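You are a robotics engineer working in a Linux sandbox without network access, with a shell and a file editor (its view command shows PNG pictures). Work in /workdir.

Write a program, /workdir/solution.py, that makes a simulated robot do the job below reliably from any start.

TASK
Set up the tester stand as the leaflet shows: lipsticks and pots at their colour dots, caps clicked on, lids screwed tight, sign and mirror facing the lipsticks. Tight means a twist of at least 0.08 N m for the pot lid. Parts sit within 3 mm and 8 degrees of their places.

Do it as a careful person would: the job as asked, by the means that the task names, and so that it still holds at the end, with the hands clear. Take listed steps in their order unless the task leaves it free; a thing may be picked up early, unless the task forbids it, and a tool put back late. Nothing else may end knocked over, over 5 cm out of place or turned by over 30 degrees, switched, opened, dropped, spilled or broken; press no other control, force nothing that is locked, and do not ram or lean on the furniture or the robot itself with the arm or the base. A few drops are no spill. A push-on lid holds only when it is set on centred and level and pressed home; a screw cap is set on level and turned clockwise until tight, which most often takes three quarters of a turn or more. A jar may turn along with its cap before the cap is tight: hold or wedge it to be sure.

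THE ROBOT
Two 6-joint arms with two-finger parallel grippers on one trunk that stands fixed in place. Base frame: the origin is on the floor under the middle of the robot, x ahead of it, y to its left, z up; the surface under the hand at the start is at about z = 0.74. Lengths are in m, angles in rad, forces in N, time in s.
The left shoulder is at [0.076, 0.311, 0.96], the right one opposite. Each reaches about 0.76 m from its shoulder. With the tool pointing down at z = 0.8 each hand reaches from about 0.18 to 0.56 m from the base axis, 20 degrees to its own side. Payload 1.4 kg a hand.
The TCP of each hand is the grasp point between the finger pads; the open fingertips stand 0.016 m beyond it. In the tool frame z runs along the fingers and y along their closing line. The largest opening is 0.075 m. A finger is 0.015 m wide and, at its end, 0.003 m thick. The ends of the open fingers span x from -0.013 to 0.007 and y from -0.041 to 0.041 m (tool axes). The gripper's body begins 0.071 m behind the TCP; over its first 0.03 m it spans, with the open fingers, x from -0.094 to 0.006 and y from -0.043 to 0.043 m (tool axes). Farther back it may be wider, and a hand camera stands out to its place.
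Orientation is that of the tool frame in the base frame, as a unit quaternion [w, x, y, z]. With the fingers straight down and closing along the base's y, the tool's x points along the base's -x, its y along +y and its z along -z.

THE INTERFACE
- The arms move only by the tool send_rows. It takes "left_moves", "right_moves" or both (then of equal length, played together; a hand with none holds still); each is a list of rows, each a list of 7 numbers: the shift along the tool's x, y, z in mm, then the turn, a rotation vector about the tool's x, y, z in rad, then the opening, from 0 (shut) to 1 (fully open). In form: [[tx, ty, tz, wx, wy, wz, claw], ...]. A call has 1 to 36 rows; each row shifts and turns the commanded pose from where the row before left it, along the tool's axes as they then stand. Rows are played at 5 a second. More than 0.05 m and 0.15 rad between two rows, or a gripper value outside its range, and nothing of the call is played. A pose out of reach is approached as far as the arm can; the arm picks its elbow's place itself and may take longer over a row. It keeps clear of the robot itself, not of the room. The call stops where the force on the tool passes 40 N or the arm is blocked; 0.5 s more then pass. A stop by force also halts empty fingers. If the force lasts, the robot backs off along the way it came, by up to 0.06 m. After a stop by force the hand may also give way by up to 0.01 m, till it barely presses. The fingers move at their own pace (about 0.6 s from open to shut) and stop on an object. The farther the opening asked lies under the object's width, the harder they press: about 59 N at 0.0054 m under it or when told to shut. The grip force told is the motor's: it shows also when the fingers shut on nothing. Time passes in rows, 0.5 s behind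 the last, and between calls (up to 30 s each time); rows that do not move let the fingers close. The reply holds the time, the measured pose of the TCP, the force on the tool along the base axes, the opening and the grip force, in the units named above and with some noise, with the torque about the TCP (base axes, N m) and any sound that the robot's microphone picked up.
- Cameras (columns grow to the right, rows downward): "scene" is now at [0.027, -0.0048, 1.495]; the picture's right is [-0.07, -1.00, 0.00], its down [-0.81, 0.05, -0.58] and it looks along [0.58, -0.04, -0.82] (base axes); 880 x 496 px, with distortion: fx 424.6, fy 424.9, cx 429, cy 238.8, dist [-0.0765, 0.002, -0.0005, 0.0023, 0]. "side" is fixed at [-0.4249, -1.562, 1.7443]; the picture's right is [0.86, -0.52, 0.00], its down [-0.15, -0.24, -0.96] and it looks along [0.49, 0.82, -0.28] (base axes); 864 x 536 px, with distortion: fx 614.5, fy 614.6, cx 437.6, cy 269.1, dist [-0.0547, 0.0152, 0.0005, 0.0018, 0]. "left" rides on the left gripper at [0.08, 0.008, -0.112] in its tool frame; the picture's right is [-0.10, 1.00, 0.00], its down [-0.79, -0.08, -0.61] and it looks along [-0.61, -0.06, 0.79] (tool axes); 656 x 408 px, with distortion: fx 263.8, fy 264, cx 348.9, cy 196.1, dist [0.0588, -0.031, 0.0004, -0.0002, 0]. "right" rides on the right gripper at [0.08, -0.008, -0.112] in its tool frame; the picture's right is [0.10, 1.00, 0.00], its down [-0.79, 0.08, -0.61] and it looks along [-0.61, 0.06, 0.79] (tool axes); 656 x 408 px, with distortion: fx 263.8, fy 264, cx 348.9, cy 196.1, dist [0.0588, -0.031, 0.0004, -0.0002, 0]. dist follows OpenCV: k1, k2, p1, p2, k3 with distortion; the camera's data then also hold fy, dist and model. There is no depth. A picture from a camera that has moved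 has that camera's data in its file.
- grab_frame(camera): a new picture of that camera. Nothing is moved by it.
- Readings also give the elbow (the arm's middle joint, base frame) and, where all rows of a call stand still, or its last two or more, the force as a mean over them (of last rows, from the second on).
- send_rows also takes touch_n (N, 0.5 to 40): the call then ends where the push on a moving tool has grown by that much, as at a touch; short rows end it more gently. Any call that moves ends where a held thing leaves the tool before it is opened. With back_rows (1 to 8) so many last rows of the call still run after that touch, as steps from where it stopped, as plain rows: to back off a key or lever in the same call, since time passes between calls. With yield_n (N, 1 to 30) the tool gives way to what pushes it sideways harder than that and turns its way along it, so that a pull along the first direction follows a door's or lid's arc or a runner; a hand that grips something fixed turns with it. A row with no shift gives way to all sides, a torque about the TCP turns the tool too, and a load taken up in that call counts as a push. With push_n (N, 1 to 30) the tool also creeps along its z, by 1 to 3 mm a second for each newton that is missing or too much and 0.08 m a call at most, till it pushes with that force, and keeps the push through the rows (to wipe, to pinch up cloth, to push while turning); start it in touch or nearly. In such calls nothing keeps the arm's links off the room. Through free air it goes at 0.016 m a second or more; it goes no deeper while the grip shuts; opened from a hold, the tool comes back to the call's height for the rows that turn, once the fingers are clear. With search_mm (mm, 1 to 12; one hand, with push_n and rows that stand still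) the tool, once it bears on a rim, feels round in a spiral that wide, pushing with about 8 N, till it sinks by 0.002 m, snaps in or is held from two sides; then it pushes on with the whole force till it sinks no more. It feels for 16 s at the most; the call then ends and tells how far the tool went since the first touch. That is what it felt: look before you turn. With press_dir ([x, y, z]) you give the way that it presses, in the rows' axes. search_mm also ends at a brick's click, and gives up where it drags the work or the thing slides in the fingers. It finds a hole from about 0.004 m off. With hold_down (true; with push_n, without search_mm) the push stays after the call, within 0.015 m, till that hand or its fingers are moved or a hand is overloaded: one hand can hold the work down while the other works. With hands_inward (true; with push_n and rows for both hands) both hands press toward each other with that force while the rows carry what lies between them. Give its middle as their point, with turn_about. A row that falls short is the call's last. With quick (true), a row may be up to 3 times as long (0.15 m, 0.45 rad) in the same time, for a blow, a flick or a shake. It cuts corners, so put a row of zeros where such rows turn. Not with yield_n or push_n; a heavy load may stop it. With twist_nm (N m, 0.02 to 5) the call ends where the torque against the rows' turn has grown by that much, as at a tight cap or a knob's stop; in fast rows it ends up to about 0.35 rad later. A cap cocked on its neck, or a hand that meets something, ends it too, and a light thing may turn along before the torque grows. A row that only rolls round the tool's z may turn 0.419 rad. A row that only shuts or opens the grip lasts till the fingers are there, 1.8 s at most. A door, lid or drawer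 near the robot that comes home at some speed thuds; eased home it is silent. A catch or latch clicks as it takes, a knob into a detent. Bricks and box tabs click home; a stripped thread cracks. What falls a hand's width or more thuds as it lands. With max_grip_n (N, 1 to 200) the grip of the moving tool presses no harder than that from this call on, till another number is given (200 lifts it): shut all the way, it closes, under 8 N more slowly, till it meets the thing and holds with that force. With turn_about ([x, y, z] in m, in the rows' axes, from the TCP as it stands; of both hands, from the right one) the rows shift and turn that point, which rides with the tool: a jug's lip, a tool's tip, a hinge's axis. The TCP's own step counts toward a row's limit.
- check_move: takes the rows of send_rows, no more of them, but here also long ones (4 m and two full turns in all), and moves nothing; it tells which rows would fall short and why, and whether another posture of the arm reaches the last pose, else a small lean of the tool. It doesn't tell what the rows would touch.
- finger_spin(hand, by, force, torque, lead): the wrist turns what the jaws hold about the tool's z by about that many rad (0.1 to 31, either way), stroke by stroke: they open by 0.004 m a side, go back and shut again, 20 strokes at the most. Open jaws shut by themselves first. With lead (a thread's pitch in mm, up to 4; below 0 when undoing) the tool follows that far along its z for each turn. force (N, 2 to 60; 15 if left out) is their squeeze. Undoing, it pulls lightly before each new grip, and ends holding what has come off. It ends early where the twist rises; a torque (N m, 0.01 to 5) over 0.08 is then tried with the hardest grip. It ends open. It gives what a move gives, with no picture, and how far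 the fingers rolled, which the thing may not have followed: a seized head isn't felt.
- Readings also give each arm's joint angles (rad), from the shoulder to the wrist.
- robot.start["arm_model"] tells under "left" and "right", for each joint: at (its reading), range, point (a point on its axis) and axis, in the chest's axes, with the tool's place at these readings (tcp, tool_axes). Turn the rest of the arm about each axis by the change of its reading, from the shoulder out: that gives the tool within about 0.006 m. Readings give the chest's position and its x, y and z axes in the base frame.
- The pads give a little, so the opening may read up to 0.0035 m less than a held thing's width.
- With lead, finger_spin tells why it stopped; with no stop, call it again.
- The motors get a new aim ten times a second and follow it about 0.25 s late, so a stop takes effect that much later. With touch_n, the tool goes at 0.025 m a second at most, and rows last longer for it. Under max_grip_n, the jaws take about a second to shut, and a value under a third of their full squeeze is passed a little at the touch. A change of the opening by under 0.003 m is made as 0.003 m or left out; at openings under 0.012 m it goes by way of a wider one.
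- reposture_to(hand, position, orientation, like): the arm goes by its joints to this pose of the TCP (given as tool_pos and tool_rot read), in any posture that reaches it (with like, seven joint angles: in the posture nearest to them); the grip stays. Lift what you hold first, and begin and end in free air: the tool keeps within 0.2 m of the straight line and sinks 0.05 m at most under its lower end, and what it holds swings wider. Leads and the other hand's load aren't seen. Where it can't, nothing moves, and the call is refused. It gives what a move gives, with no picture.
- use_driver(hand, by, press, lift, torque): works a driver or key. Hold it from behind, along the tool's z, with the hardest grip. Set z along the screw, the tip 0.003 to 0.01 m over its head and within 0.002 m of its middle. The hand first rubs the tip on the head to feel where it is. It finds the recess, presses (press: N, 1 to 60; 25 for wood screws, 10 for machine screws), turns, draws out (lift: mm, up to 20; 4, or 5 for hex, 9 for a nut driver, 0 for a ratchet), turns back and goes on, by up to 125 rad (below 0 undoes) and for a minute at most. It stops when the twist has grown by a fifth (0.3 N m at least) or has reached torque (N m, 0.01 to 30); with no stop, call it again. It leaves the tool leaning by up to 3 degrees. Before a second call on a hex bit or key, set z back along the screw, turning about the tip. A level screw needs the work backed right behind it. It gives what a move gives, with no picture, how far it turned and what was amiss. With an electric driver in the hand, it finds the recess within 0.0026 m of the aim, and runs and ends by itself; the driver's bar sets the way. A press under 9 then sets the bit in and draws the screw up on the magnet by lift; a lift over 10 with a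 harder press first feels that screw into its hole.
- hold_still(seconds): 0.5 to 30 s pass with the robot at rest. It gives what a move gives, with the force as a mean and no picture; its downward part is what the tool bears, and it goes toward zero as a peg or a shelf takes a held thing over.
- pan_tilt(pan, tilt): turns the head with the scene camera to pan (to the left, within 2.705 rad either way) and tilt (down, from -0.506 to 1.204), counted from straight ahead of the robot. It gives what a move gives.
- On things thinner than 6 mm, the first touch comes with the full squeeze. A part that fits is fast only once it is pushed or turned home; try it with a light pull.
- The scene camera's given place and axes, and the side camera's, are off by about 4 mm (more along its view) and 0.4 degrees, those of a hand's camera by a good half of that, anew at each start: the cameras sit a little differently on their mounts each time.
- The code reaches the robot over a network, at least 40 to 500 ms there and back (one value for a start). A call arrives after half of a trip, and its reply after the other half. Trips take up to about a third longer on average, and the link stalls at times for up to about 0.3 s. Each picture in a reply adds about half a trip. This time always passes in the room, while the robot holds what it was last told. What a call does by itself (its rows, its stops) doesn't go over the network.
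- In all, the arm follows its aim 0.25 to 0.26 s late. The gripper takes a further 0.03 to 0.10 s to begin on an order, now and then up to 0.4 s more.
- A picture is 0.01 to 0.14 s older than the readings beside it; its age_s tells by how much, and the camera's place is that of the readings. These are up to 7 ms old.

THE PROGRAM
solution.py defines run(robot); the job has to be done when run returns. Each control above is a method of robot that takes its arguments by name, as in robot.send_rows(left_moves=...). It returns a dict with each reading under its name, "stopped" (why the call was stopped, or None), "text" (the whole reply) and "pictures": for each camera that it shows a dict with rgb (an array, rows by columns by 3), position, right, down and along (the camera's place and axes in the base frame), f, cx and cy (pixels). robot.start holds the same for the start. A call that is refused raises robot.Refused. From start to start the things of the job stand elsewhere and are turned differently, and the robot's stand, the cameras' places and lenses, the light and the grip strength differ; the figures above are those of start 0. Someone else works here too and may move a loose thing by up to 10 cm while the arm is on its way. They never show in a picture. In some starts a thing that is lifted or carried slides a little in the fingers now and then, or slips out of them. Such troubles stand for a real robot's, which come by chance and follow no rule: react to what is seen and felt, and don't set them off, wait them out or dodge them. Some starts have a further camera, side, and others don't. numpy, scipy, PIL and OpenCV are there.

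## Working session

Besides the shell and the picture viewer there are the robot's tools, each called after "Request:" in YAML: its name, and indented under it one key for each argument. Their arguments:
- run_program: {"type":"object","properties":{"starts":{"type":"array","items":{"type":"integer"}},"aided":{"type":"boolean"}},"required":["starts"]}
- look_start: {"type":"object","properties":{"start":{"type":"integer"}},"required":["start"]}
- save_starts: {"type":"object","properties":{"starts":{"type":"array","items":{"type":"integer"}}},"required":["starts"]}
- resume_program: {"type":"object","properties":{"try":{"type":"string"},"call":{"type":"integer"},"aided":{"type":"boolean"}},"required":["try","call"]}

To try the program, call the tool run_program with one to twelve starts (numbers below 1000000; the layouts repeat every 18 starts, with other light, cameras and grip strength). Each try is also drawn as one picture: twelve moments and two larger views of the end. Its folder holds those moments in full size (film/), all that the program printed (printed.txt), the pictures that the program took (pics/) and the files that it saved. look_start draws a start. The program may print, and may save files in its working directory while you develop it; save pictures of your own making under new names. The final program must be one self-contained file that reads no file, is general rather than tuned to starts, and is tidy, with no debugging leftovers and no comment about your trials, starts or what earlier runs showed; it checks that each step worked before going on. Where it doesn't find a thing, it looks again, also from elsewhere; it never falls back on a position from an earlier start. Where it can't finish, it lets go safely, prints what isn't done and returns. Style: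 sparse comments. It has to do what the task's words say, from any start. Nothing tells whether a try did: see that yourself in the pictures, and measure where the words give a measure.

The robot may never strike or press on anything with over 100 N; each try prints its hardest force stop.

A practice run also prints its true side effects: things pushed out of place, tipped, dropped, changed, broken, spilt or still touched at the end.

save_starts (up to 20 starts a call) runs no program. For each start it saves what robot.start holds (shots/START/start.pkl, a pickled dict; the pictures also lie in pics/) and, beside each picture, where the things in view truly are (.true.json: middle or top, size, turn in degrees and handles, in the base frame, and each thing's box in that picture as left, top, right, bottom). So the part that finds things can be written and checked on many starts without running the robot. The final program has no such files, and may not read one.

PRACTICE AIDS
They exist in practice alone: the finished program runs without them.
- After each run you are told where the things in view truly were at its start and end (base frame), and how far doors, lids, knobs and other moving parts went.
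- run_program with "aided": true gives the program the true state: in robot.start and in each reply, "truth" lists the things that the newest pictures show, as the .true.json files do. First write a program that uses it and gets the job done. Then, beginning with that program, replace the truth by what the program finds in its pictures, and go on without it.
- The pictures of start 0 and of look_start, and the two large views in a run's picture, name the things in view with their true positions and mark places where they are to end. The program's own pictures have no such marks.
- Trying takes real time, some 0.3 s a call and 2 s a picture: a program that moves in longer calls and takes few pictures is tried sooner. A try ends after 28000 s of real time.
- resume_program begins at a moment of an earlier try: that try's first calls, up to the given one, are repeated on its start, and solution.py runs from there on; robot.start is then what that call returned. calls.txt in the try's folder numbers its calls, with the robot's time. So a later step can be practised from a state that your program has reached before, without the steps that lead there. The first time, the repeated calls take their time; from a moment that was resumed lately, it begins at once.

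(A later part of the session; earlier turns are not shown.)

Request:
run_program:
  starts: [107,108,109,110,111,112,113,114,115,116,117,118]

```text
start 107: the program ran to its end; ended at 1978 s after 1041 calls; force stops 0; side effects: none; picture: runs/060_start107/film.png
truly, at the start (base frame, m): tester stand middle [0.495, -0.036, 0.76], turned -168.0 degrees; tester lipstick middle [0.53, 0.265, 0.78], turned -90.0 degrees; tester lipstick middle [0.399, 0.369, 0.749], turned 91.0 degrees; tester lipstick middle [0.47, 0.215, 0.78], turned -90.0 degrees; tester lipstick middle [0.53, 0.315, 0.78], turned -90.0 degrees; tester lipstick middle [0.436, 0.256, 0.78], turned 114.0 degrees; cream pot middle [0.475, -0.34, 0.764], turned -90.0 degrees; cream pot middle [0.475, -0.2, 0.764], turned -90.0 degrees; cream pot middle [0.475, -0.27, 0.764], turned -90.0 degrees; swab cup middle [0.722, -0.22, 0.757], turned 89.0 degrees; tester sign middle [0.655, 0.29, 0.796], turned -90.0 degrees; tester mirror middle [0.655, -0.315, 0.796], turned -90.0 degrees; lipstick cap middle [0.592, 0.395, 0.756], turned 161.0 degrees; lipstick cap middle [0.59, 0.32, 0.767], turned 0.0 degrees; lipstick cap middle [0.59, 0.265, 0.767], turned 0.0 degrees; lipstick cap middle [0.567, 0.218, 0.756], turned -157.0 degrees
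truly, at the end (base frame, m): tester stand middle [0.339, -0.047, 0.76], turned -90.0 degrees; tester lipstick middle [0.292, 0.054, 0.784], turned -161.0 degrees; tester lipstick middle [0.292, 0.004, 0.784], turned -109.0 degrees; tester lipstick middle [0.292, -0.047, 0.784], turned -160.0 degrees; tester lipstick middle [0.291, -0.097, 0.784], turned -161.0 degrees; tester lipstick middle [0.291, -0.146, 0.784], turned -7.0 degrees; cream pot middle [0.347, 0.051, 0.778], turned -2.0 degrees; cream pot middle [0.347, -0.013, 0.778], turned -2.0 degrees; cream pot middle [0.347, -0.077, 0.778], turned -92.0 degrees; swab cup middle [0.348, -0.144, 0.794], turned 171.0 degrees; tester sign middle [0.401, 0.002, 0.81], turned -90.0 degrees; tester mirror middle [0.401, -0.134, 0.81], turned -90.0 degrees; lipstick cap middle [0.291, -0.097, 0.803], turned -82.0 degrees; lipstick cap middle [0.292, -0.047, 0.803], turned -70.0 degrees; lipstick cap middle [0.292, 0.004, 0.803], turned -70.0 degrees; lipstick cap middle [0.291, -0.146, 0.803], turned -45.0 degrees
Setback: the green pot has slipped from the fingers
Setback: the green pot has slipped from the fingers
The tester stand is set up.

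start 108: the program ran to its end; ended at 1925 s after 1024 calls; force stops 0; side effects: none; picture: runs/060_start108/film.png
truly, at the start (base frame, m): tester stand middle [0.519, -0.083, 0.76], turned -86.0 degrees; tester lipstick middle [0.53, 0.165, 0.78], turned -90.0 degrees; tester lipstick middle [0.346, 0.301, 0.774], turned 80.0 degrees; tester lipstick middle [0.47, 0.115, 0.78], turned -90.0 degrees; tester lipstick middle [0.53, 0.215, 0.78], turned -90.0 degrees; tester lipstick middle [0.369, 0.204, 0.774], turned 170.0 degrees; cream pot middle [0.491, -0.428, 0.764], turned 50.0 degrees; cream pot middle [0.461, -0.271, 0.764], turned 135.0 degrees; cream pot middle [0.475, -0.37, 0.764], turned -90.0 degrees; swab cup middle [0.65, -0.292, 0.78], turned -179.0 degrees; tester sign middle [0.655, 0.19, 0.796], turned -90.0 degrees; tester mirror middle [0.655, -0.415, 0.796], turned -90.0 degrees; lipstick cap middle [0.602, 0.295, 0.756], turned 79.0 degrees; lipstick cap middle [0.6, 0.223, 0.756], turned 100.0 degrees; lipstick cap middle [0.568, 0.17, 0.756], turned -78.0 degrees; lipstick cap middle [0.576, 0.113, 0.756], turned -125.0 degrees
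truly, at the end (base frame, m): tester stand middle [0.329, -0.047, 0.76], turned -88.0 degrees; tester lipstick middle [0.279, 0.052, 0.784], turned -158.0 degrees; tester lipstick middle [0.28, 0.002, 0.784], turned 71.0 degrees; tester lipstick middle [0.282, -0.048, 0.784], turned -159.0 degrees; tester lipstick middle [0.283, -0.098, 0.784], turned -157.0 degrees; tester lipstick middle [0.285, -0.149, 0.784], turned 101.0 degrees; cream pot middle [0.334, 0.051, 0.778], turned 89.0 degrees; cream pot middle [0.336, -0.013, 0.778], turned 90.0 degrees; cream pot middle [0.338, -0.077, 0.778], turned 0.0 degrees; swab cup middle [0.34, -0.145, 0.794], turned -128.0 degrees; tester sign middle [0.39, 0.003, 0.81], turned -88.0 degrees; tester mirror middle [0.394, -0.131, 0.81], turned -89.0 degrees; lipstick cap middle [0.283, -0.098, 0.803], turned -62.0 degrees; lipstick cap middle [0.282, -0.048, 0.803], turned -73.0 degrees; lipstick cap middle [0.28, 0.002, 0.803], turned -7.0 degrees; lipstick cap middle [0.285, -0.149, 0.803], turned 73.0 degrees
Setback: the green pot has slipped from the fingers
Setback: the green pot has slipped from the fingers
The tester stand is set up.

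start 109: the program ran to its end; ended at 1948 s after 1010 calls; force stops 0; side effects: none; picture: runs/060_start109/film.png
truly, at the start (base frame, m): tester stand middle [0.528, -0.136, 0.76], turned -165.0 degrees; tester lipstick middle [0.53, 0.165, 0.78], turned -90.0 degrees; tester lipstick middle [0.448, 0.29, 0.78], turned 177.0 degrees; tester lipstick middle [0.47, 0.115, 0.78], turned -90.0 degrees; tester lipstick middle [0.53, 0.24, 0.78], turned 38.0 degrees; tester lipstick middle [0.468, 0.159, 0.78], turned -109.0 degrees; cream pot middle [0.475, -0.44, 0.764], turned -90.0 degrees; cream pot middle [0.466, -0.282, 0.764], turned 0.0 degrees; cream pot middle [0.487, -0.373, 0.764], turned 90.0 degrees; swab cup middle [0.602, -0.315, 0.78], turned 125.0 degrees; tester sign middle [0.655, 0.19, 0.796], turned -90.0 degrees; tester mirror middle [0.655, -0.415, 0.796], turned -90.0 degrees; lipstick cap middle [0.607, 0.278, 0.756], turned 93.0 degrees; lipstick cap middle [0.593, 0.185, 0.756], turned -36.0 degrees; lipstick cap middle [0.576, 0.143, 0.756], turned -42.0 degrees; lipstick cap middle [0.633, 0.029, 0.75], turned 101.0 degrees
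truly, at the end (base frame, m): tester stand middle [0.336, -0.036, 0.76], turned -91.0 degrees; tester lipstick middle [0.289, 0.065, 0.784], turned -164.0 degrees; tester lipstick middle [0.289, 0.015, 0.784], turned -153.0 degrees; tester lipstick middle [0.288, -0.035, 0.784], turned -161.0 degrees; tester lipstick middle [0.289, -0.086, 0.784], turned -12.0 degrees; tester lipstick middle [0.287, -0.136, 0.784], turned -177.0 degrees; cream pot middle [0.345, 0.062, 0.778], turned -3.0 degrees; cream pot middle [0.345, -0.003, 0.778], turned 178.0 degrees; cream pot middle [0.344, -0.066, 0.778], turned 87.0 degrees; swab cup middle [0.343, -0.134, 0.794], turned 174.0 degrees; tester sign middle [0.399, 0.011, 0.81], turned -91.0 degrees; tester mirror middle [0.397, -0.124, 0.81], turned -91.0 degrees; lipstick cap middle [0.287, -0.136, 0.803], turned 80.0 degrees; lipstick cap middle [0.288, -0.035, 0.803], turned -91.0 degrees; lipstick cap middle [0.289, 0.015, 0.803], turned 76.0 degrees; lipstick cap middle [0.289, -0.086, 0.803], turned -52.0 degrees
Setback: the stand is not where it was
The tester stand is set up.

start 110: the program ran to its end; ended at 1865 s after 974 calls; force stops 0; side effects: none; picture: runs/060_start110/film.png
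truly, at the start (base frame, m): tester stand middle [0.54, -0.09, 0.76], turned -90.0 degrees; tester lipstick middle [0.536, 0.165, 0.78], turned -87.0 degrees; tester lipstick middle [0.395, 0.291, 0.774], turned 166.0 degrees; tester lipstick middle [0.483, 0.083, 0.78], turned -9.0 degrees; tester lipstick middle [0.533, 0.215, 0.78], turned -87.0 degrees; tester lipstick middle [0.382, 0.204, 0.774], turned 51.0 degrees; cream pot middle [0.485, -0.443, 0.764], turned 102.0 degrees; cream pot middle [0.463, -0.269, 0.764], turned -171.0 degrees; cream pot middle [0.472, -0.364, 0.764], turned -88.0 degrees; swab cup middle [0.669, -0.253, 0.78], turned -175.0 degrees; tester sign middle [0.659, 0.197, 0.796], turned -87.0 degrees; tester mirror middle [0.653, -0.403, 0.796], turned -88.0 degrees; lipstick cap middle [0.568, 0.284, 0.756], turned 111.0 degrees; lipstick cap middle [0.593, 0.224, 0.767], turned 3.0 degrees; lipstick cap middle [0.578, 0.164, 0.756], turned 89.0 degrees; lipstick cap middle [0.6, 0.093, 0.756], turned -152.0 degrees
truly, at the end (base frame, m): tester stand middle [0.325, -0.043, 0.76], turned -88.0 degrees; tester lipstick middle [0.274, 0.055, 0.784], turned -156.0 degrees; tester lipstick middle [0.275, 0.005, 0.784], turned 137.0 degrees; tester lipstick middle [0.276, -0.045, 0.784], turned -58.0 degrees; tester lipstick middle [0.278, -0.095, 0.784], turned -156.0 degrees; tester lipstick middle [0.279, -0.145, 0.784], turned -17.0 degrees; cream pot middle [0.33, 0.055, 0.778], turned 180.0 degrees; cream pot middle [0.332, -0.009, 0.778], turned -91.0 degrees; cream pot middle [0.334, -0.073, 0.778], turned -90.0 degrees; swab cup middle [0.336, -0.142, 0.794], turned -119.0 degrees; tester sign middle [0.385, 0.008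, 0.81], turned -88.0 degrees; tester mirror middle [0.389, -0.128, 0.81], turned -88.0 degrees; lipstick cap middle [0.278, -0.095, 0.803], turned -51.0 degrees; lipstick cap middle [0.274, 0.055, 0.803], turned -84.0 degrees; lipstick cap middle [0.275, 0.005, 0.803], turned 69.0 degrees; lipstick cap middle [0.279, -0.145, 0.803], turned 58.0 degrees
The tester stand is set up.

start 111: the program ran to its end; ended at 1766 s after 952 calls; force stops 0; side effects: none; picture: runs/060_start111/film.png
truly, at the start (base frame, m): tester stand middle [0.49, -0.04, 0.76], turned -90.0 degrees; tester lipstick middle [0.48, 0.215, 0.78], turned -90.0 degrees; tester lipstick middle [0.428, 0.341, 0.78], turned 149.0 degrees; tester lipstick middle [0.443, 0.187, 0.78], turned 72.0 degrees; tester lipstick middle [0.48, 0.265, 0.78], turned -90.0 degrees; tester lipstick middle [0.389, 0.211, 0.78], turned 142.0 degrees; cream pot middle [0.425, -0.39, 0.764], turned -90.0 degrees; cream pot middle [0.425, -0.25, 0.764], turned -90.0 degrees; cream pot middle [0.425, -0.32, 0.764], turned -90.0 degrees; swab cup middle [0.671, -0.221, 0.757], turned 101.0 degrees; tester sign middle [0.605, 0.24, 0.796], turned -90.0 degrees; tester mirror middle [0.605, -0.365, 0.796], turned -90.0 degrees; lipstick cap middle [0.57, 0.331, 0.756], turned 59.0 degrees; lipstick cap middle [0.54, 0.27, 0.767], turned 0.0 degrees; lipstick cap middle [0.516, 0.23, 0.756], turned -56.0 degrees; lipstick cap middle [0.573, 0.179, 0.756], turned 151.0 degrees
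truly, at the end (base frame, m): tester stand middle [0.34, -0.042, 0.76], turned -91.0 degrees; tester lipstick middle [0.294, 0.059, 0.784], turned -161.0 degrees; tester lipstick middle [0.293, 0.009, 0.784], turned 137.0 degrees; tester lipstick middle [0.292, -0.042, 0.784], turned 61.0 degrees; tester lipstick middle [0.291, -0.091, 0.784], turned -160.0 degrees; tester lipstick middle [0.29, -0.142, 0.784], turned -14.0 degrees; cream pot middle [0.35, 0.055, 0.778], turned -93.0 degrees; cream pot middle [0.348, -0.009, 0.778], turned -93.0 degrees; cream pot middle [0.348, -0.072, 0.778], turned -93.0 degrees; swab cup middle [0.347, -0.141, 0.794], turned 165.0 degrees; tester sign middle [0.403, 0.005, 0.81], turned -91.0 degrees; tester mirror middle [0.4, -0.131, 0.81], turned -92.0 degrees; lipstick cap middle [0.29, -0.142, 0.803], turned 65.0 degrees; lipstick cap middle [0.294, 0.059, 0.803], turned 29.0 degrees; lipstick cap middle [0.292, -0.042, 0.803], turned -98.0 degrees; lipstick cap middle [0.291, -0.091, 0.803], turned -89.0 degrees
The tester stand is set up.

start 112: the program ran to its end; ended at 2551 s after 1280 calls; force stops 0; side effects: none; picture: runs/060_start112/film.png
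truly, at the start (base frame, m): tester stand middle [0.537, -0.073, 0.76], turned 168.0 degrees; tester lipstick middle [0.53, 0.165, 0.78], turned -90.0 degrees; tester lipstick middle [0.358, 0.303, 0.774], turned -107.0 degrees; tester lipstick middle [0.47, 0.115, 0.78], turned -90.0 degrees; tester lipstick middle [0.53, 0.215, 0.78], turned -90.0 degrees; tester lipstick middle [0.339, 0.194, 0.774], turned -140.0 degrees; cream pot middle [0.475, -0.44, 0.764], turned -90.0 degrees; cream pot middle [0.498, -0.241, 0.762], turned 130.0 degrees; cream pot middle [0.489, -0.37, 0.764], turned -60.0 degrees; swab cup middle [0.629, -0.29, 0.78], turned -130.0 degrees; tester sign middle [0.655, 0.19, 0.796], turned -90.0 degrees; tester mirror middle [0.655, -0.415, 0.796], turned -90.0 degrees; lipstick cap middle [0.619, 0.291, 0.755], turned -45.0 degrees; lipstick cap middle [0.611, 0.229, 0.756], turned -102.0 degrees; lipstick cap middle [0.568, 0.164, 0.756], turned -75.0 degrees; lipstick cap middle [0.564, 0.13, 0.756], turned 123.0 degrees
truly, at the end (base frame, m): tester stand middle [0.333, -0.025, 0.76], turned -90.0 degrees; tester lipstick middle [0.284, 0.075, 0.784], turned -140.0 degrees; tester lipstick middle [0.285, 0.025, 0.784], turned -96.0 degrees; tester lipstick middle [0.286, -0.025, 0.784], turned -160.0 degrees; tester lipstick middle [0.285, -0.075, 0.784], turned -160.0 degrees; tester lipstick middle [0.286, -0.126, 0.784], turned 173.0 degrees; cream pot middle [0.34, 0.073, 0.778], turned -92.0 degrees; cream pot middle [0.341, 0.009, 0.778], turned 88.0 degrees; cream pot middle [0.341, -0.054, 0.778], turned -91.0 degrees; swab cup middle [0.342, -0.122, 0.794], turned -78.0 degrees; tester sign middle [0.395, 0.025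, 0.81], turned -90.0 degrees; tester mirror middle [0.395, -0.11, 0.81], turned -90.0 degrees; lipstick cap middle [0.286, -0.126, 0.803], turned 58.0 degrees; lipstick cap middle [0.285, 0.025, 0.803], turned -72.0 degrees; lipstick cap middle [0.285, -0.075, 0.803], turned -69.0 degrees; lipstick cap middle [0.286, -0.025, 0.803], turned -121.0 degrees
Setback: the lid is not on its pot
The tester stand is set up.

start 113: the program ran to its end; ended at 1849 s after 999 calls; force stops 0; side effects: none; picture: runs/060_start113/film.png
truly, at the start (base frame, m): tester stand middle [0.54, -0.09, 0.76], turned -90.0 degrees; tester lipstick middle [0.53, 0.165, 0.78], turned -90.0 degrees; tester lipstick middle [0.339, 0.199, 0.774], turned -159.0 degrees; tester lipstick middle [0.464, 0.081, 0.78], turned 149.0 degrees; tester lipstick middle [0.546, 0.236, 0.78], turned 116.0 degrees; tester lipstick middle [0.283, 0.199, 0.774], turned -158.0 degrees; cream pot middle [0.475, -0.44, 0.764], turned -90.0 degrees; cream pot middle [0.475, -0.271, 0.764], turned 57.0 degrees; cream pot middle [0.465, -0.382, 0.764], turned 86.0 degrees; swab cup middle [0.73, -0.338, 0.757], turned 82.0 degrees; tester sign middle [0.655, 0.19, 0.796], turned -90.0 degrees; tester mirror middle [0.655, -0.415, 0.796], turned -90.0 degrees; lipstick cap middle [0.594, 0.29, 0.756], turned 167.0 degrees; lipstick cap middle [0.59, 0.22, 0.767], turned 0.0 degrees; lipstick cap middle [0.609, 0.17, 0.756], turned -156.0 degrees; lipstick cap middle [0.592, 0.097, 0.756], turned 135.0 degrees
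truly, at the end (base frame, m): tester stand middle [0.326, -0.049, 0.76], turned -89.0 degrees; tester lipstick middle [0.276, 0.05, 0.784], turned -160.0 degrees; tester lipstick middle [0.277, -0.001, 0.784], turned 132.0 degrees; tester lipstick middle [0.279, -0.05, 0.784], turned 100.0 degrees; tester lipstick middle [0.279, -0.1, 0.784], turned 46.0 degrees; tester lipstick middle [0.279, -0.151, 0.784], turned -168.0 degrees; cream pot middle [0.332, 0.049, 0.778], turned -1.0 degrees; cream pot middle [0.333, -0.015, 0.778], turned 179.0 degrees; cream pot middle [0.334, -0.079, 0.778], turned 89.0 degrees; swab cup middle [0.336, -0.148, 0.794], turned 82.0 degrees; tester sign middle [0.387, 0.001, 0.81], turned -89.0 degrees; tester mirror middle [0.389, -0.135, 0.81], turned -89.0 degrees; lipstick cap middle [0.279, -0.05, 0.803], turned 56.0 degrees; lipstick cap middle [0.276, 0.05, 0.803], turned -89.0 degrees; lipstick cap middle [0.279, -0.151, 0.803], turned 70.0 degrees; lipstick cap middle [0.279, -0.1, 0.803], turned -40.0 degrees
The tester stand is set up.

start 114: the program ran to its end; ended at 2469 s after 1160 calls; force stops 0; side effects: none; picture: runs/060_start114/film.png
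truly, at the start (base frame, m): tester stand middle [0.526, -0.065, 0.76], turned 165.0 degrees; tester lipstick middle [0.53, 0.165, 0.78], turned -90.0 degrees; tester lipstick middle [0.3, 0.301, 0.774], turned -157.0 degrees; tester lipstick middle [0.489, 0.083, 0.78], turned -69.0 degrees; tester lipstick middle [0.537, 0.248, 0.78], turned -138.0 degrees; tester lipstick middle [0.449, 0.229, 0.78], turned 110.0 degrees; cream pot middle [0.475, -0.44, 0.764], turned -90.0 degrees; cream pot middle [0.485, -0.265, 0.764], turned 15.0 degrees; cream pot middle [0.479, -0.333, 0.764], turned 154.0 degrees; swab cup middle [0.629, -0.266, 0.78], turned 87.0 degrees; tester sign middle [0.655, 0.19, 0.796], turned -90.0 degrees; tester mirror middle [0.655, -0.415, 0.796], turned -90.0 degrees; lipstick cap middle [0.572, 0.294, 0.756], turned -79.0 degrees; lipstick cap middle [0.607, 0.224, 0.756], turned -103.0 degrees; lipstick cap middle [0.569, 0.154, 0.756], turned 124.0 degrees; lipstick cap middle [0.613, 0.103, 0.756], turned 96.0 degrees
truly, at the end (base frame, m): tester stand middle [0.334, -0.039, 0.76], turned -90.0 degrees; tester lipstick middle [0.287, 0.062, 0.784], turned -142.0 degrees; tester lipstick middle [0.287, 0.012, 0.784], turned 172.0 degrees; tester lipstick middle [0.286, -0.038, 0.784], turned -120.0 degrees; tester lipstick middle [0.286, -0.088, 0.784], turned 110.0 degrees; tester lipstick middle [0.285, -0.139, 0.784], turned -11.0 degrees; cream pot middle [0.343, 0.059, 0.778], turned -93.0 degrees; cream pot middle [0.342, -0.005, 0.778], turned 87.0 degrees; cream pot middle [0.342, -0.069, 0.778], turned -93.0 degrees; swab cup middle [0.342, -0.137, 0.794], turned 136.0 degrees; tester sign middle [0.397, 0.009,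 0.81], turned -90.0 degrees; tester mirror middle [0.395, -0.126, 0.81], turned -90.0 degrees; lipstick cap middle [0.285, -0.139, 0.803], turned 169.0 degrees; lipstick cap middle [0.287, 0.012, 0.803], turned -79.0 degrees; lipstick cap middle [0.286, -0.038, 0.803], turned -92.0 degrees; lipstick cap middle [0.286, -0.088, 0.803], turned -67.0 degrees
Setback: the blue pot has slipped from the fingers
Setback: the blue pot has slipped from the fingers
Setback: the lid does not find its thread
Setback: the lid has slipped from the fingers
Setback: the lid has slipped from the fingers
The tester stand is set up.

start 115: the program ran to its end; ended at 2137 s after 1066 calls; force stops 0; side effects: none; picture: runs/060_start115/film.png
truly, at the start (base frame, m): tester stand middle [0.54, -0.04, 0.76], turned -90.0 degrees; tester lipstick middle [0.53, 0.215, 0.78], turned -90.0 degrees; tester lipstick middle [0.38, 0.234, 0.774], turned -12.0 degrees; tester lipstick middle [0.459, 0.186, 0.78], turned 45.0 degrees; tester lipstick middle [0.53, 0.265, 0.78], turned -90.0 degrees; tester lipstick middle [0.327, 0.28, 0.774], turned -132.0 degrees; cream pot middle [0.475, -0.39, 0.764], turned -90.0 degrees; cream pot middle [0.475, -0.25, 0.764], turned -90.0 degrees; cream pot middle [0.475, -0.32, 0.764], turned -90.0 degrees; swab cup middle [0.592, -0.233, 0.78], turned -174.0 degrees; tester sign middle [0.655, 0.24, 0.796], turned -90.0 degrees; tester mirror middle [0.655, -0.365, 0.796], turned -90.0 degrees; lipstick cap middle [0.583, 0.313, 0.756], turned 117.0 degrees; lipstick cap middle [0.59, 0.27, 0.767], turned 0.0 degrees; lipstick cap middle [0.566, 0.204, 0.756], turned -69.0 degrees; lipstick cap middle [0.608, 0.13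, 0.756], turned -157.0 degrees
truly, at the end (base frame, m): tester stand middle [0.325, -0.046, 0.76], turned -92.0 degrees; tester lipstick middle [0.281, 0.056, 0.784], turned -164.0 degrees; tester lipstick middle [0.279, 0.006, 0.784], turned -134.0 degrees; tester lipstick middle [0.278, -0.044, 0.784], turned -28.0 degrees; tester lipstick middle [0.275, -0.094, 0.784], turned -162.0 degrees; tester lipstick middle [0.275, -0.144, 0.784], turned -163.0 degrees; cream pot middle [0.336, 0.052, 0.778], turned -4.0 degrees; cream pot middle [0.334, -0.012, 0.778], turned -4.0 degrees; cream pot middle [0.333, -0.076, 0.778], turned -94.0 degrees; swab cup middle [0.331, -0.145, 0.794], turned -127.0 degrees; tester sign middle [0.389, 0.001, 0.81], turned -91.0 degrees; tester mirror middle [0.385, -0.135, 0.81], turned -92.0 degrees; lipstick cap middle [0.278, -0.044, 0.803], turned -148.0 degrees; lipstick cap middle [0.281, 0.056, 0.803], turned 166.0 degrees; lipstick cap middle [0.275, -0.094, 0.803], turned -172.0 degrees; lipstick cap middle [0.275, -0.144, 0.803], turned -34.0 degrees
Setback: the orange lipstick has slipped from the fingers
Setback: the orange lipstick has slipped from the fingers
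The tester stand is set up.

start 116: the program ran to its end; ended at 2041 s after 1081 calls; force stops 0; side effects: none; picture: runs/060_start116/film.png
truly, at the start (base frame, m): tester stand middle [0.53, -0.101, 0.76], turned 89.0 degrees; tester lipstick middle [0.552, 0.155, 0.78], turned -80.0 degrees; tester lipstick middle [0.29, 0.227, 0.774], turned -30.0 degrees; tester lipstick middle [0.498, 0.049, 0.761], turned -124.0 degrees; tester lipstick middle [0.53, 0.215, 0.78], turned -90.0 degrees; tester lipstick middle [0.503, 0.166, 0.78], turned -61.0 degrees; cream pot middle [0.475, -0.44, 0.764], turned -90.0 degrees; cream pot middle [0.474, -0.291, 0.764], turned 33.0 degrees; cream pot middle [0.462, -0.356, 0.764], turned -106.0 degrees; swab cup middle [0.742, -0.342, 0.757], turned 92.0 degrees; tester sign middle [0.655, 0.19, 0.796], turned -90.0 degrees; tester mirror middle [0.655, -0.415, 0.796], turned -90.0 degrees; lipstick cap middle [0.59, 0.27, 0.767], turned 0.0 degrees; lipstick cap middle [0.599, 0.23, 0.756], turned -53.0 degrees; lipstick cap middle [0.59, 0.165, 0.767], turned 0.0 degrees; lipstick cap middle [0.608, 0.059, 0.75], turned -64.0 degrees
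truly, at the end (base frame, m): tester stand middle [0.329, -0.034, 0.76], turned -90.0 degrees; tester lipstick middle [0.281, 0.066, 0.784], turned -152.0 degrees; tester lipstick middle [0.282, 0.017, 0.784], turned -35.0 degrees; tester lipstick middle [0.282, -0.034, 0.784], turned 104.0 degrees; tester lipstick middle [0.281, -0.083, 0.784], turned -160.0 degrees; tester lipstick middle [0.28, -0.134, 0.784], turned -131.0 degrees; cream pot middle [0.338, 0.064, 0.778], turned -92.0 degrees; cream pot middle [0.337, 0.0, 0.778], turned 87.0 degrees; cream pot middle [0.337, -0.064, 0.778], turned -93.0 degrees; swab cup middle [0.337, -0.133, 0.794], turned 147.0 degrees; tester sign middle [0.391, 0.015, 0.81], turned -90.0 degrees; tester mirror middle [0.391, -0.121, 0.81], turned -91.0 degrees; lipstick cap middle [0.282, 0.017, 0.803], turned -91.0 degrees; lipstick cap middle [0.281, -0.083, 0.803], turned 85.0 degrees; lipstick cap middle [0.282, -0.034, 0.803], turned -70.0 degrees; lipstick cap middle [0.28, -0.134, 0.803], turned -73.0 degrees
Setback: the purple lipstick does not go in
The tester stand is set up.

start 117: the program ran to its end; ended at 2857 s after 1504 calls; force stops 0; side effects: none; picture: runs/060_start117/film.png
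truly, at the start (base frame, m): tester stand middle [0.54, -0.09, 0.76], turned -90.0 degrees; tester lipstick middle [0.537, 0.171, 0.78], turned -91.0 degrees; tester lipstick middle [0.335, 0.211, 0.774], turned 13.0 degrees; tester lipstick middle [0.476, 0.122, 0.78], turned -91.0 degrees; tester lipstick middle [0.538, 0.221, 0.78], turned -91.0 degrees; tester lipstick middle [0.392, 0.192, 0.774], turned -69.0 degrees; cream pot middle [0.475, -0.44, 0.764], turned -90.0 degrees; cream pot middle [0.492, -0.269, 0.764], turned 87.0 degrees; cream pot middle [0.473, -0.36, 0.764], turned -166.0 degrees; swab cup middle [0.702, -0.467, 0.774], turned 42.0 degrees; tester sign middle [0.663, 0.193, 0.796], turned -91.0 degrees; tester mirror middle [0.655, -0.415, 0.796], turned -90.0 degrees; lipstick cap middle [0.624, 0.284, 0.756], turned 94.0 degrees; lipstick cap middle [0.582, 0.219, 0.756], turned 96.0 degrees; lipstick cap middle [0.597, 0.169, 0.767], turned -1.0 degrees; lipstick cap middle [0.596, 0.114, 0.767], turned -1.0 degrees
truly, at the end (base frame, m): tester stand middle [0.335, -0.043, 0.76], turned -89.0 degrees; tester lipstick middle [0.287, 0.056, 0.784], turned -164.0 degrees; tester lipstick middle [0.287, 0.007, 0.784], turned -56.0 degrees; tester lipstick middle [0.288, -0.043, 0.784], turned -141.0 degrees; tester lipstick middle [0.288, -0.093, 0.784], turned -160.0 degrees; tester lipstick middle [0.288, -0.144, 0.784], turned -140.0 degrees; cream pot middle [0.342, 0.055, 0.778], turned -91.0 degrees; cream pot middle [0.343, -0.009, 0.778], turned 89.0 degrees; cream pot middle [0.344, -0.073, 0.778], turned 179.0 degrees; swab cup middle [0.345, -0.14, 0.794], turned 49.0 degrees; tester sign middle [0.397, 0.007, 0.81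], turned -89.0 degrees; tester mirror middle [0.398, -0.128, 0.81], turned -90.0 degrees; lipstick cap middle [0.288, -0.144, 0.803], turned 79.0 degrees; lipstick cap middle [0.288, -0.043, 0.803], turned 88.0 degrees; lipstick cap middle [0.287, 0.056, 0.803], turned -71.0 degrees; lipstick cap middle [0.287, 0.007, 0.803], turned -69.0 degrees
Setback: the lid is not on its pot
Setback: the lid does not find its thread
Setback: no swab cup is in sight and in reach
Setback: no swab cup is in sight and in reach
The tester stand is set up.

start 118: the program ran to its end; ended at 2103 s after 1077 calls; force stops 0; side effects: none; picture: runs/060_start118/film.png
truly, at the start (base frame, m): tester stand middle [0.54, -0.09, 0.76], turned -90.0 degrees; tester lipstick middle [0.53, 0.165, 0.78], turned -90.0 degrees; tester lipstick middle [0.293, 0.255, 0.774], turned -30.0 degrees; tester lipstick middle [0.456, 0.134, 0.78], turned 25.0 degrees; tester lipstick middle [0.53, 0.215, 0.78], turned -90.0 degrees; tester lipstick middle [0.47, 0.19, 0.78], turned -90.0 degrees; cream pot middle [0.465, -0.441, 0.764], turned -90.0 degrees; cream pot middle [0.473, -0.305, 0.764], turned -60.0 degrees; cream pot middle [0.465, -0.371, 0.764], turned -90.0 degrees; swab cup middle [0.644, -0.326, 0.78], turned -156.0 degrees; tester sign middle [0.655, 0.19, 0.796], turned -90.0 degrees; tester mirror middle [0.645, -0.416, 0.796], turned -90.0 degrees; lipstick cap middle [0.574, 0.275, 0.756], turned -52.0 degrees; lipstick cap middle [0.572, 0.209, 0.756], turned -161.0 degrees; lipstick cap middle [0.564, 0.16, 0.756], turned 120.0 degrees; lipstick cap middle [0.619, 0.074, 0.754], turned -35.0 degrees
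truly, at the end (base frame, m): tester stand middle [0.338, -0.048, 0.76], turned -89.0 degrees; tester lipstick middle [0.288, 0.052, 0.784], turned -140.0 degrees; tester lipstick middle [0.29, 0.002, 0.784], turned -59.0 degrees; tester lipstick middle [0.29, -0.049, 0.784], turned -46.0 degrees; tester lipstick middle [0.292, -0.099, 0.784], turned -158.0 degrees; tester lipstick middle [0.293, -0.149, 0.784], turned 122.0 degrees; cream pot middle [0.344, 0.051, 0.778], turned -90.0 degrees; cream pot middle [0.345, -0.014, 0.778], turned -90.0 degrees; cream pot middle [0.347, -0.077, 0.778], turned 0.0 degrees; swab cup middle [0.349, -0.146, 0.794], turned -105.0 degrees; tester sign middle [0.399, 0.003, 0.81], turned -89.0 degrees; tester mirror middle [0.402, -0.133, 0.81], turned -89.0 degrees; lipstick cap middle [0.29, -0.049, 0.803], turned 88.0 degrees; lipstick cap middle [0.292, -0.099, 0.803], turned 71.0 degrees; lipstick cap middle [0.29, 0.002, 0.803], turned 50.0 degrees; lipstick cap middle [0.293, -0.149, 0.803], turned 118.0 degrees
Setback: the blue pot is not where it was
The tester stand is set up.
```

```bash
cd /workdir && cat endview.py && python endview.py 060 && ls runs | tail -14
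```

```text
import sys,glob,json,numpy as np,cv2
runs=[d for a in sys.argv[1:] for d in sorted(glob.glob(f'runs/{a}_start*'))]
tiles=[]
for d in runs:
    f=sorted(glob.glob(d+'/pics/*_scene.png'),key=lambda s:int(s.split('/')[-1].split('_')[0]))[-1]
    c=json.load(open(f[:-4]+'.json'))
    im=cv2.imread(f)
    p=np.array([0.335,-0.035,0.785])-np.array(c['position'])
    u=c['cx']+c['f']*(p@c['right'])/(p@c['along']); v=c['cy']+c['f']*(p@c['down'])/(p@c['along'])
    t=cv2.getRectSubPix(im,(210,130),(float(u),float(v)))
    t=cv2.resize(t,None,fx=2.6,fy=2.6,interpolation=cv2.INTER_CUBIC)
    cv2.putText(t,d.split('/')[-1],(4,16),0,0.55,(0,255,255),2)
    tiles.append(t)
while len(tiles)%3: tiles.append(tiles[0]*0)
cv2.imwrite('v/ends.png',np.vstack([np.hstack(tiles[i:i+3]) for i in range(0,len(tiles),3)]))
059_start91
060_start107
060_start108
060_start109
060_start110
060_start111
060_start112
060_start113
060_start114
060_start115
060_start116
060_start117
060_start118
999_replay
```

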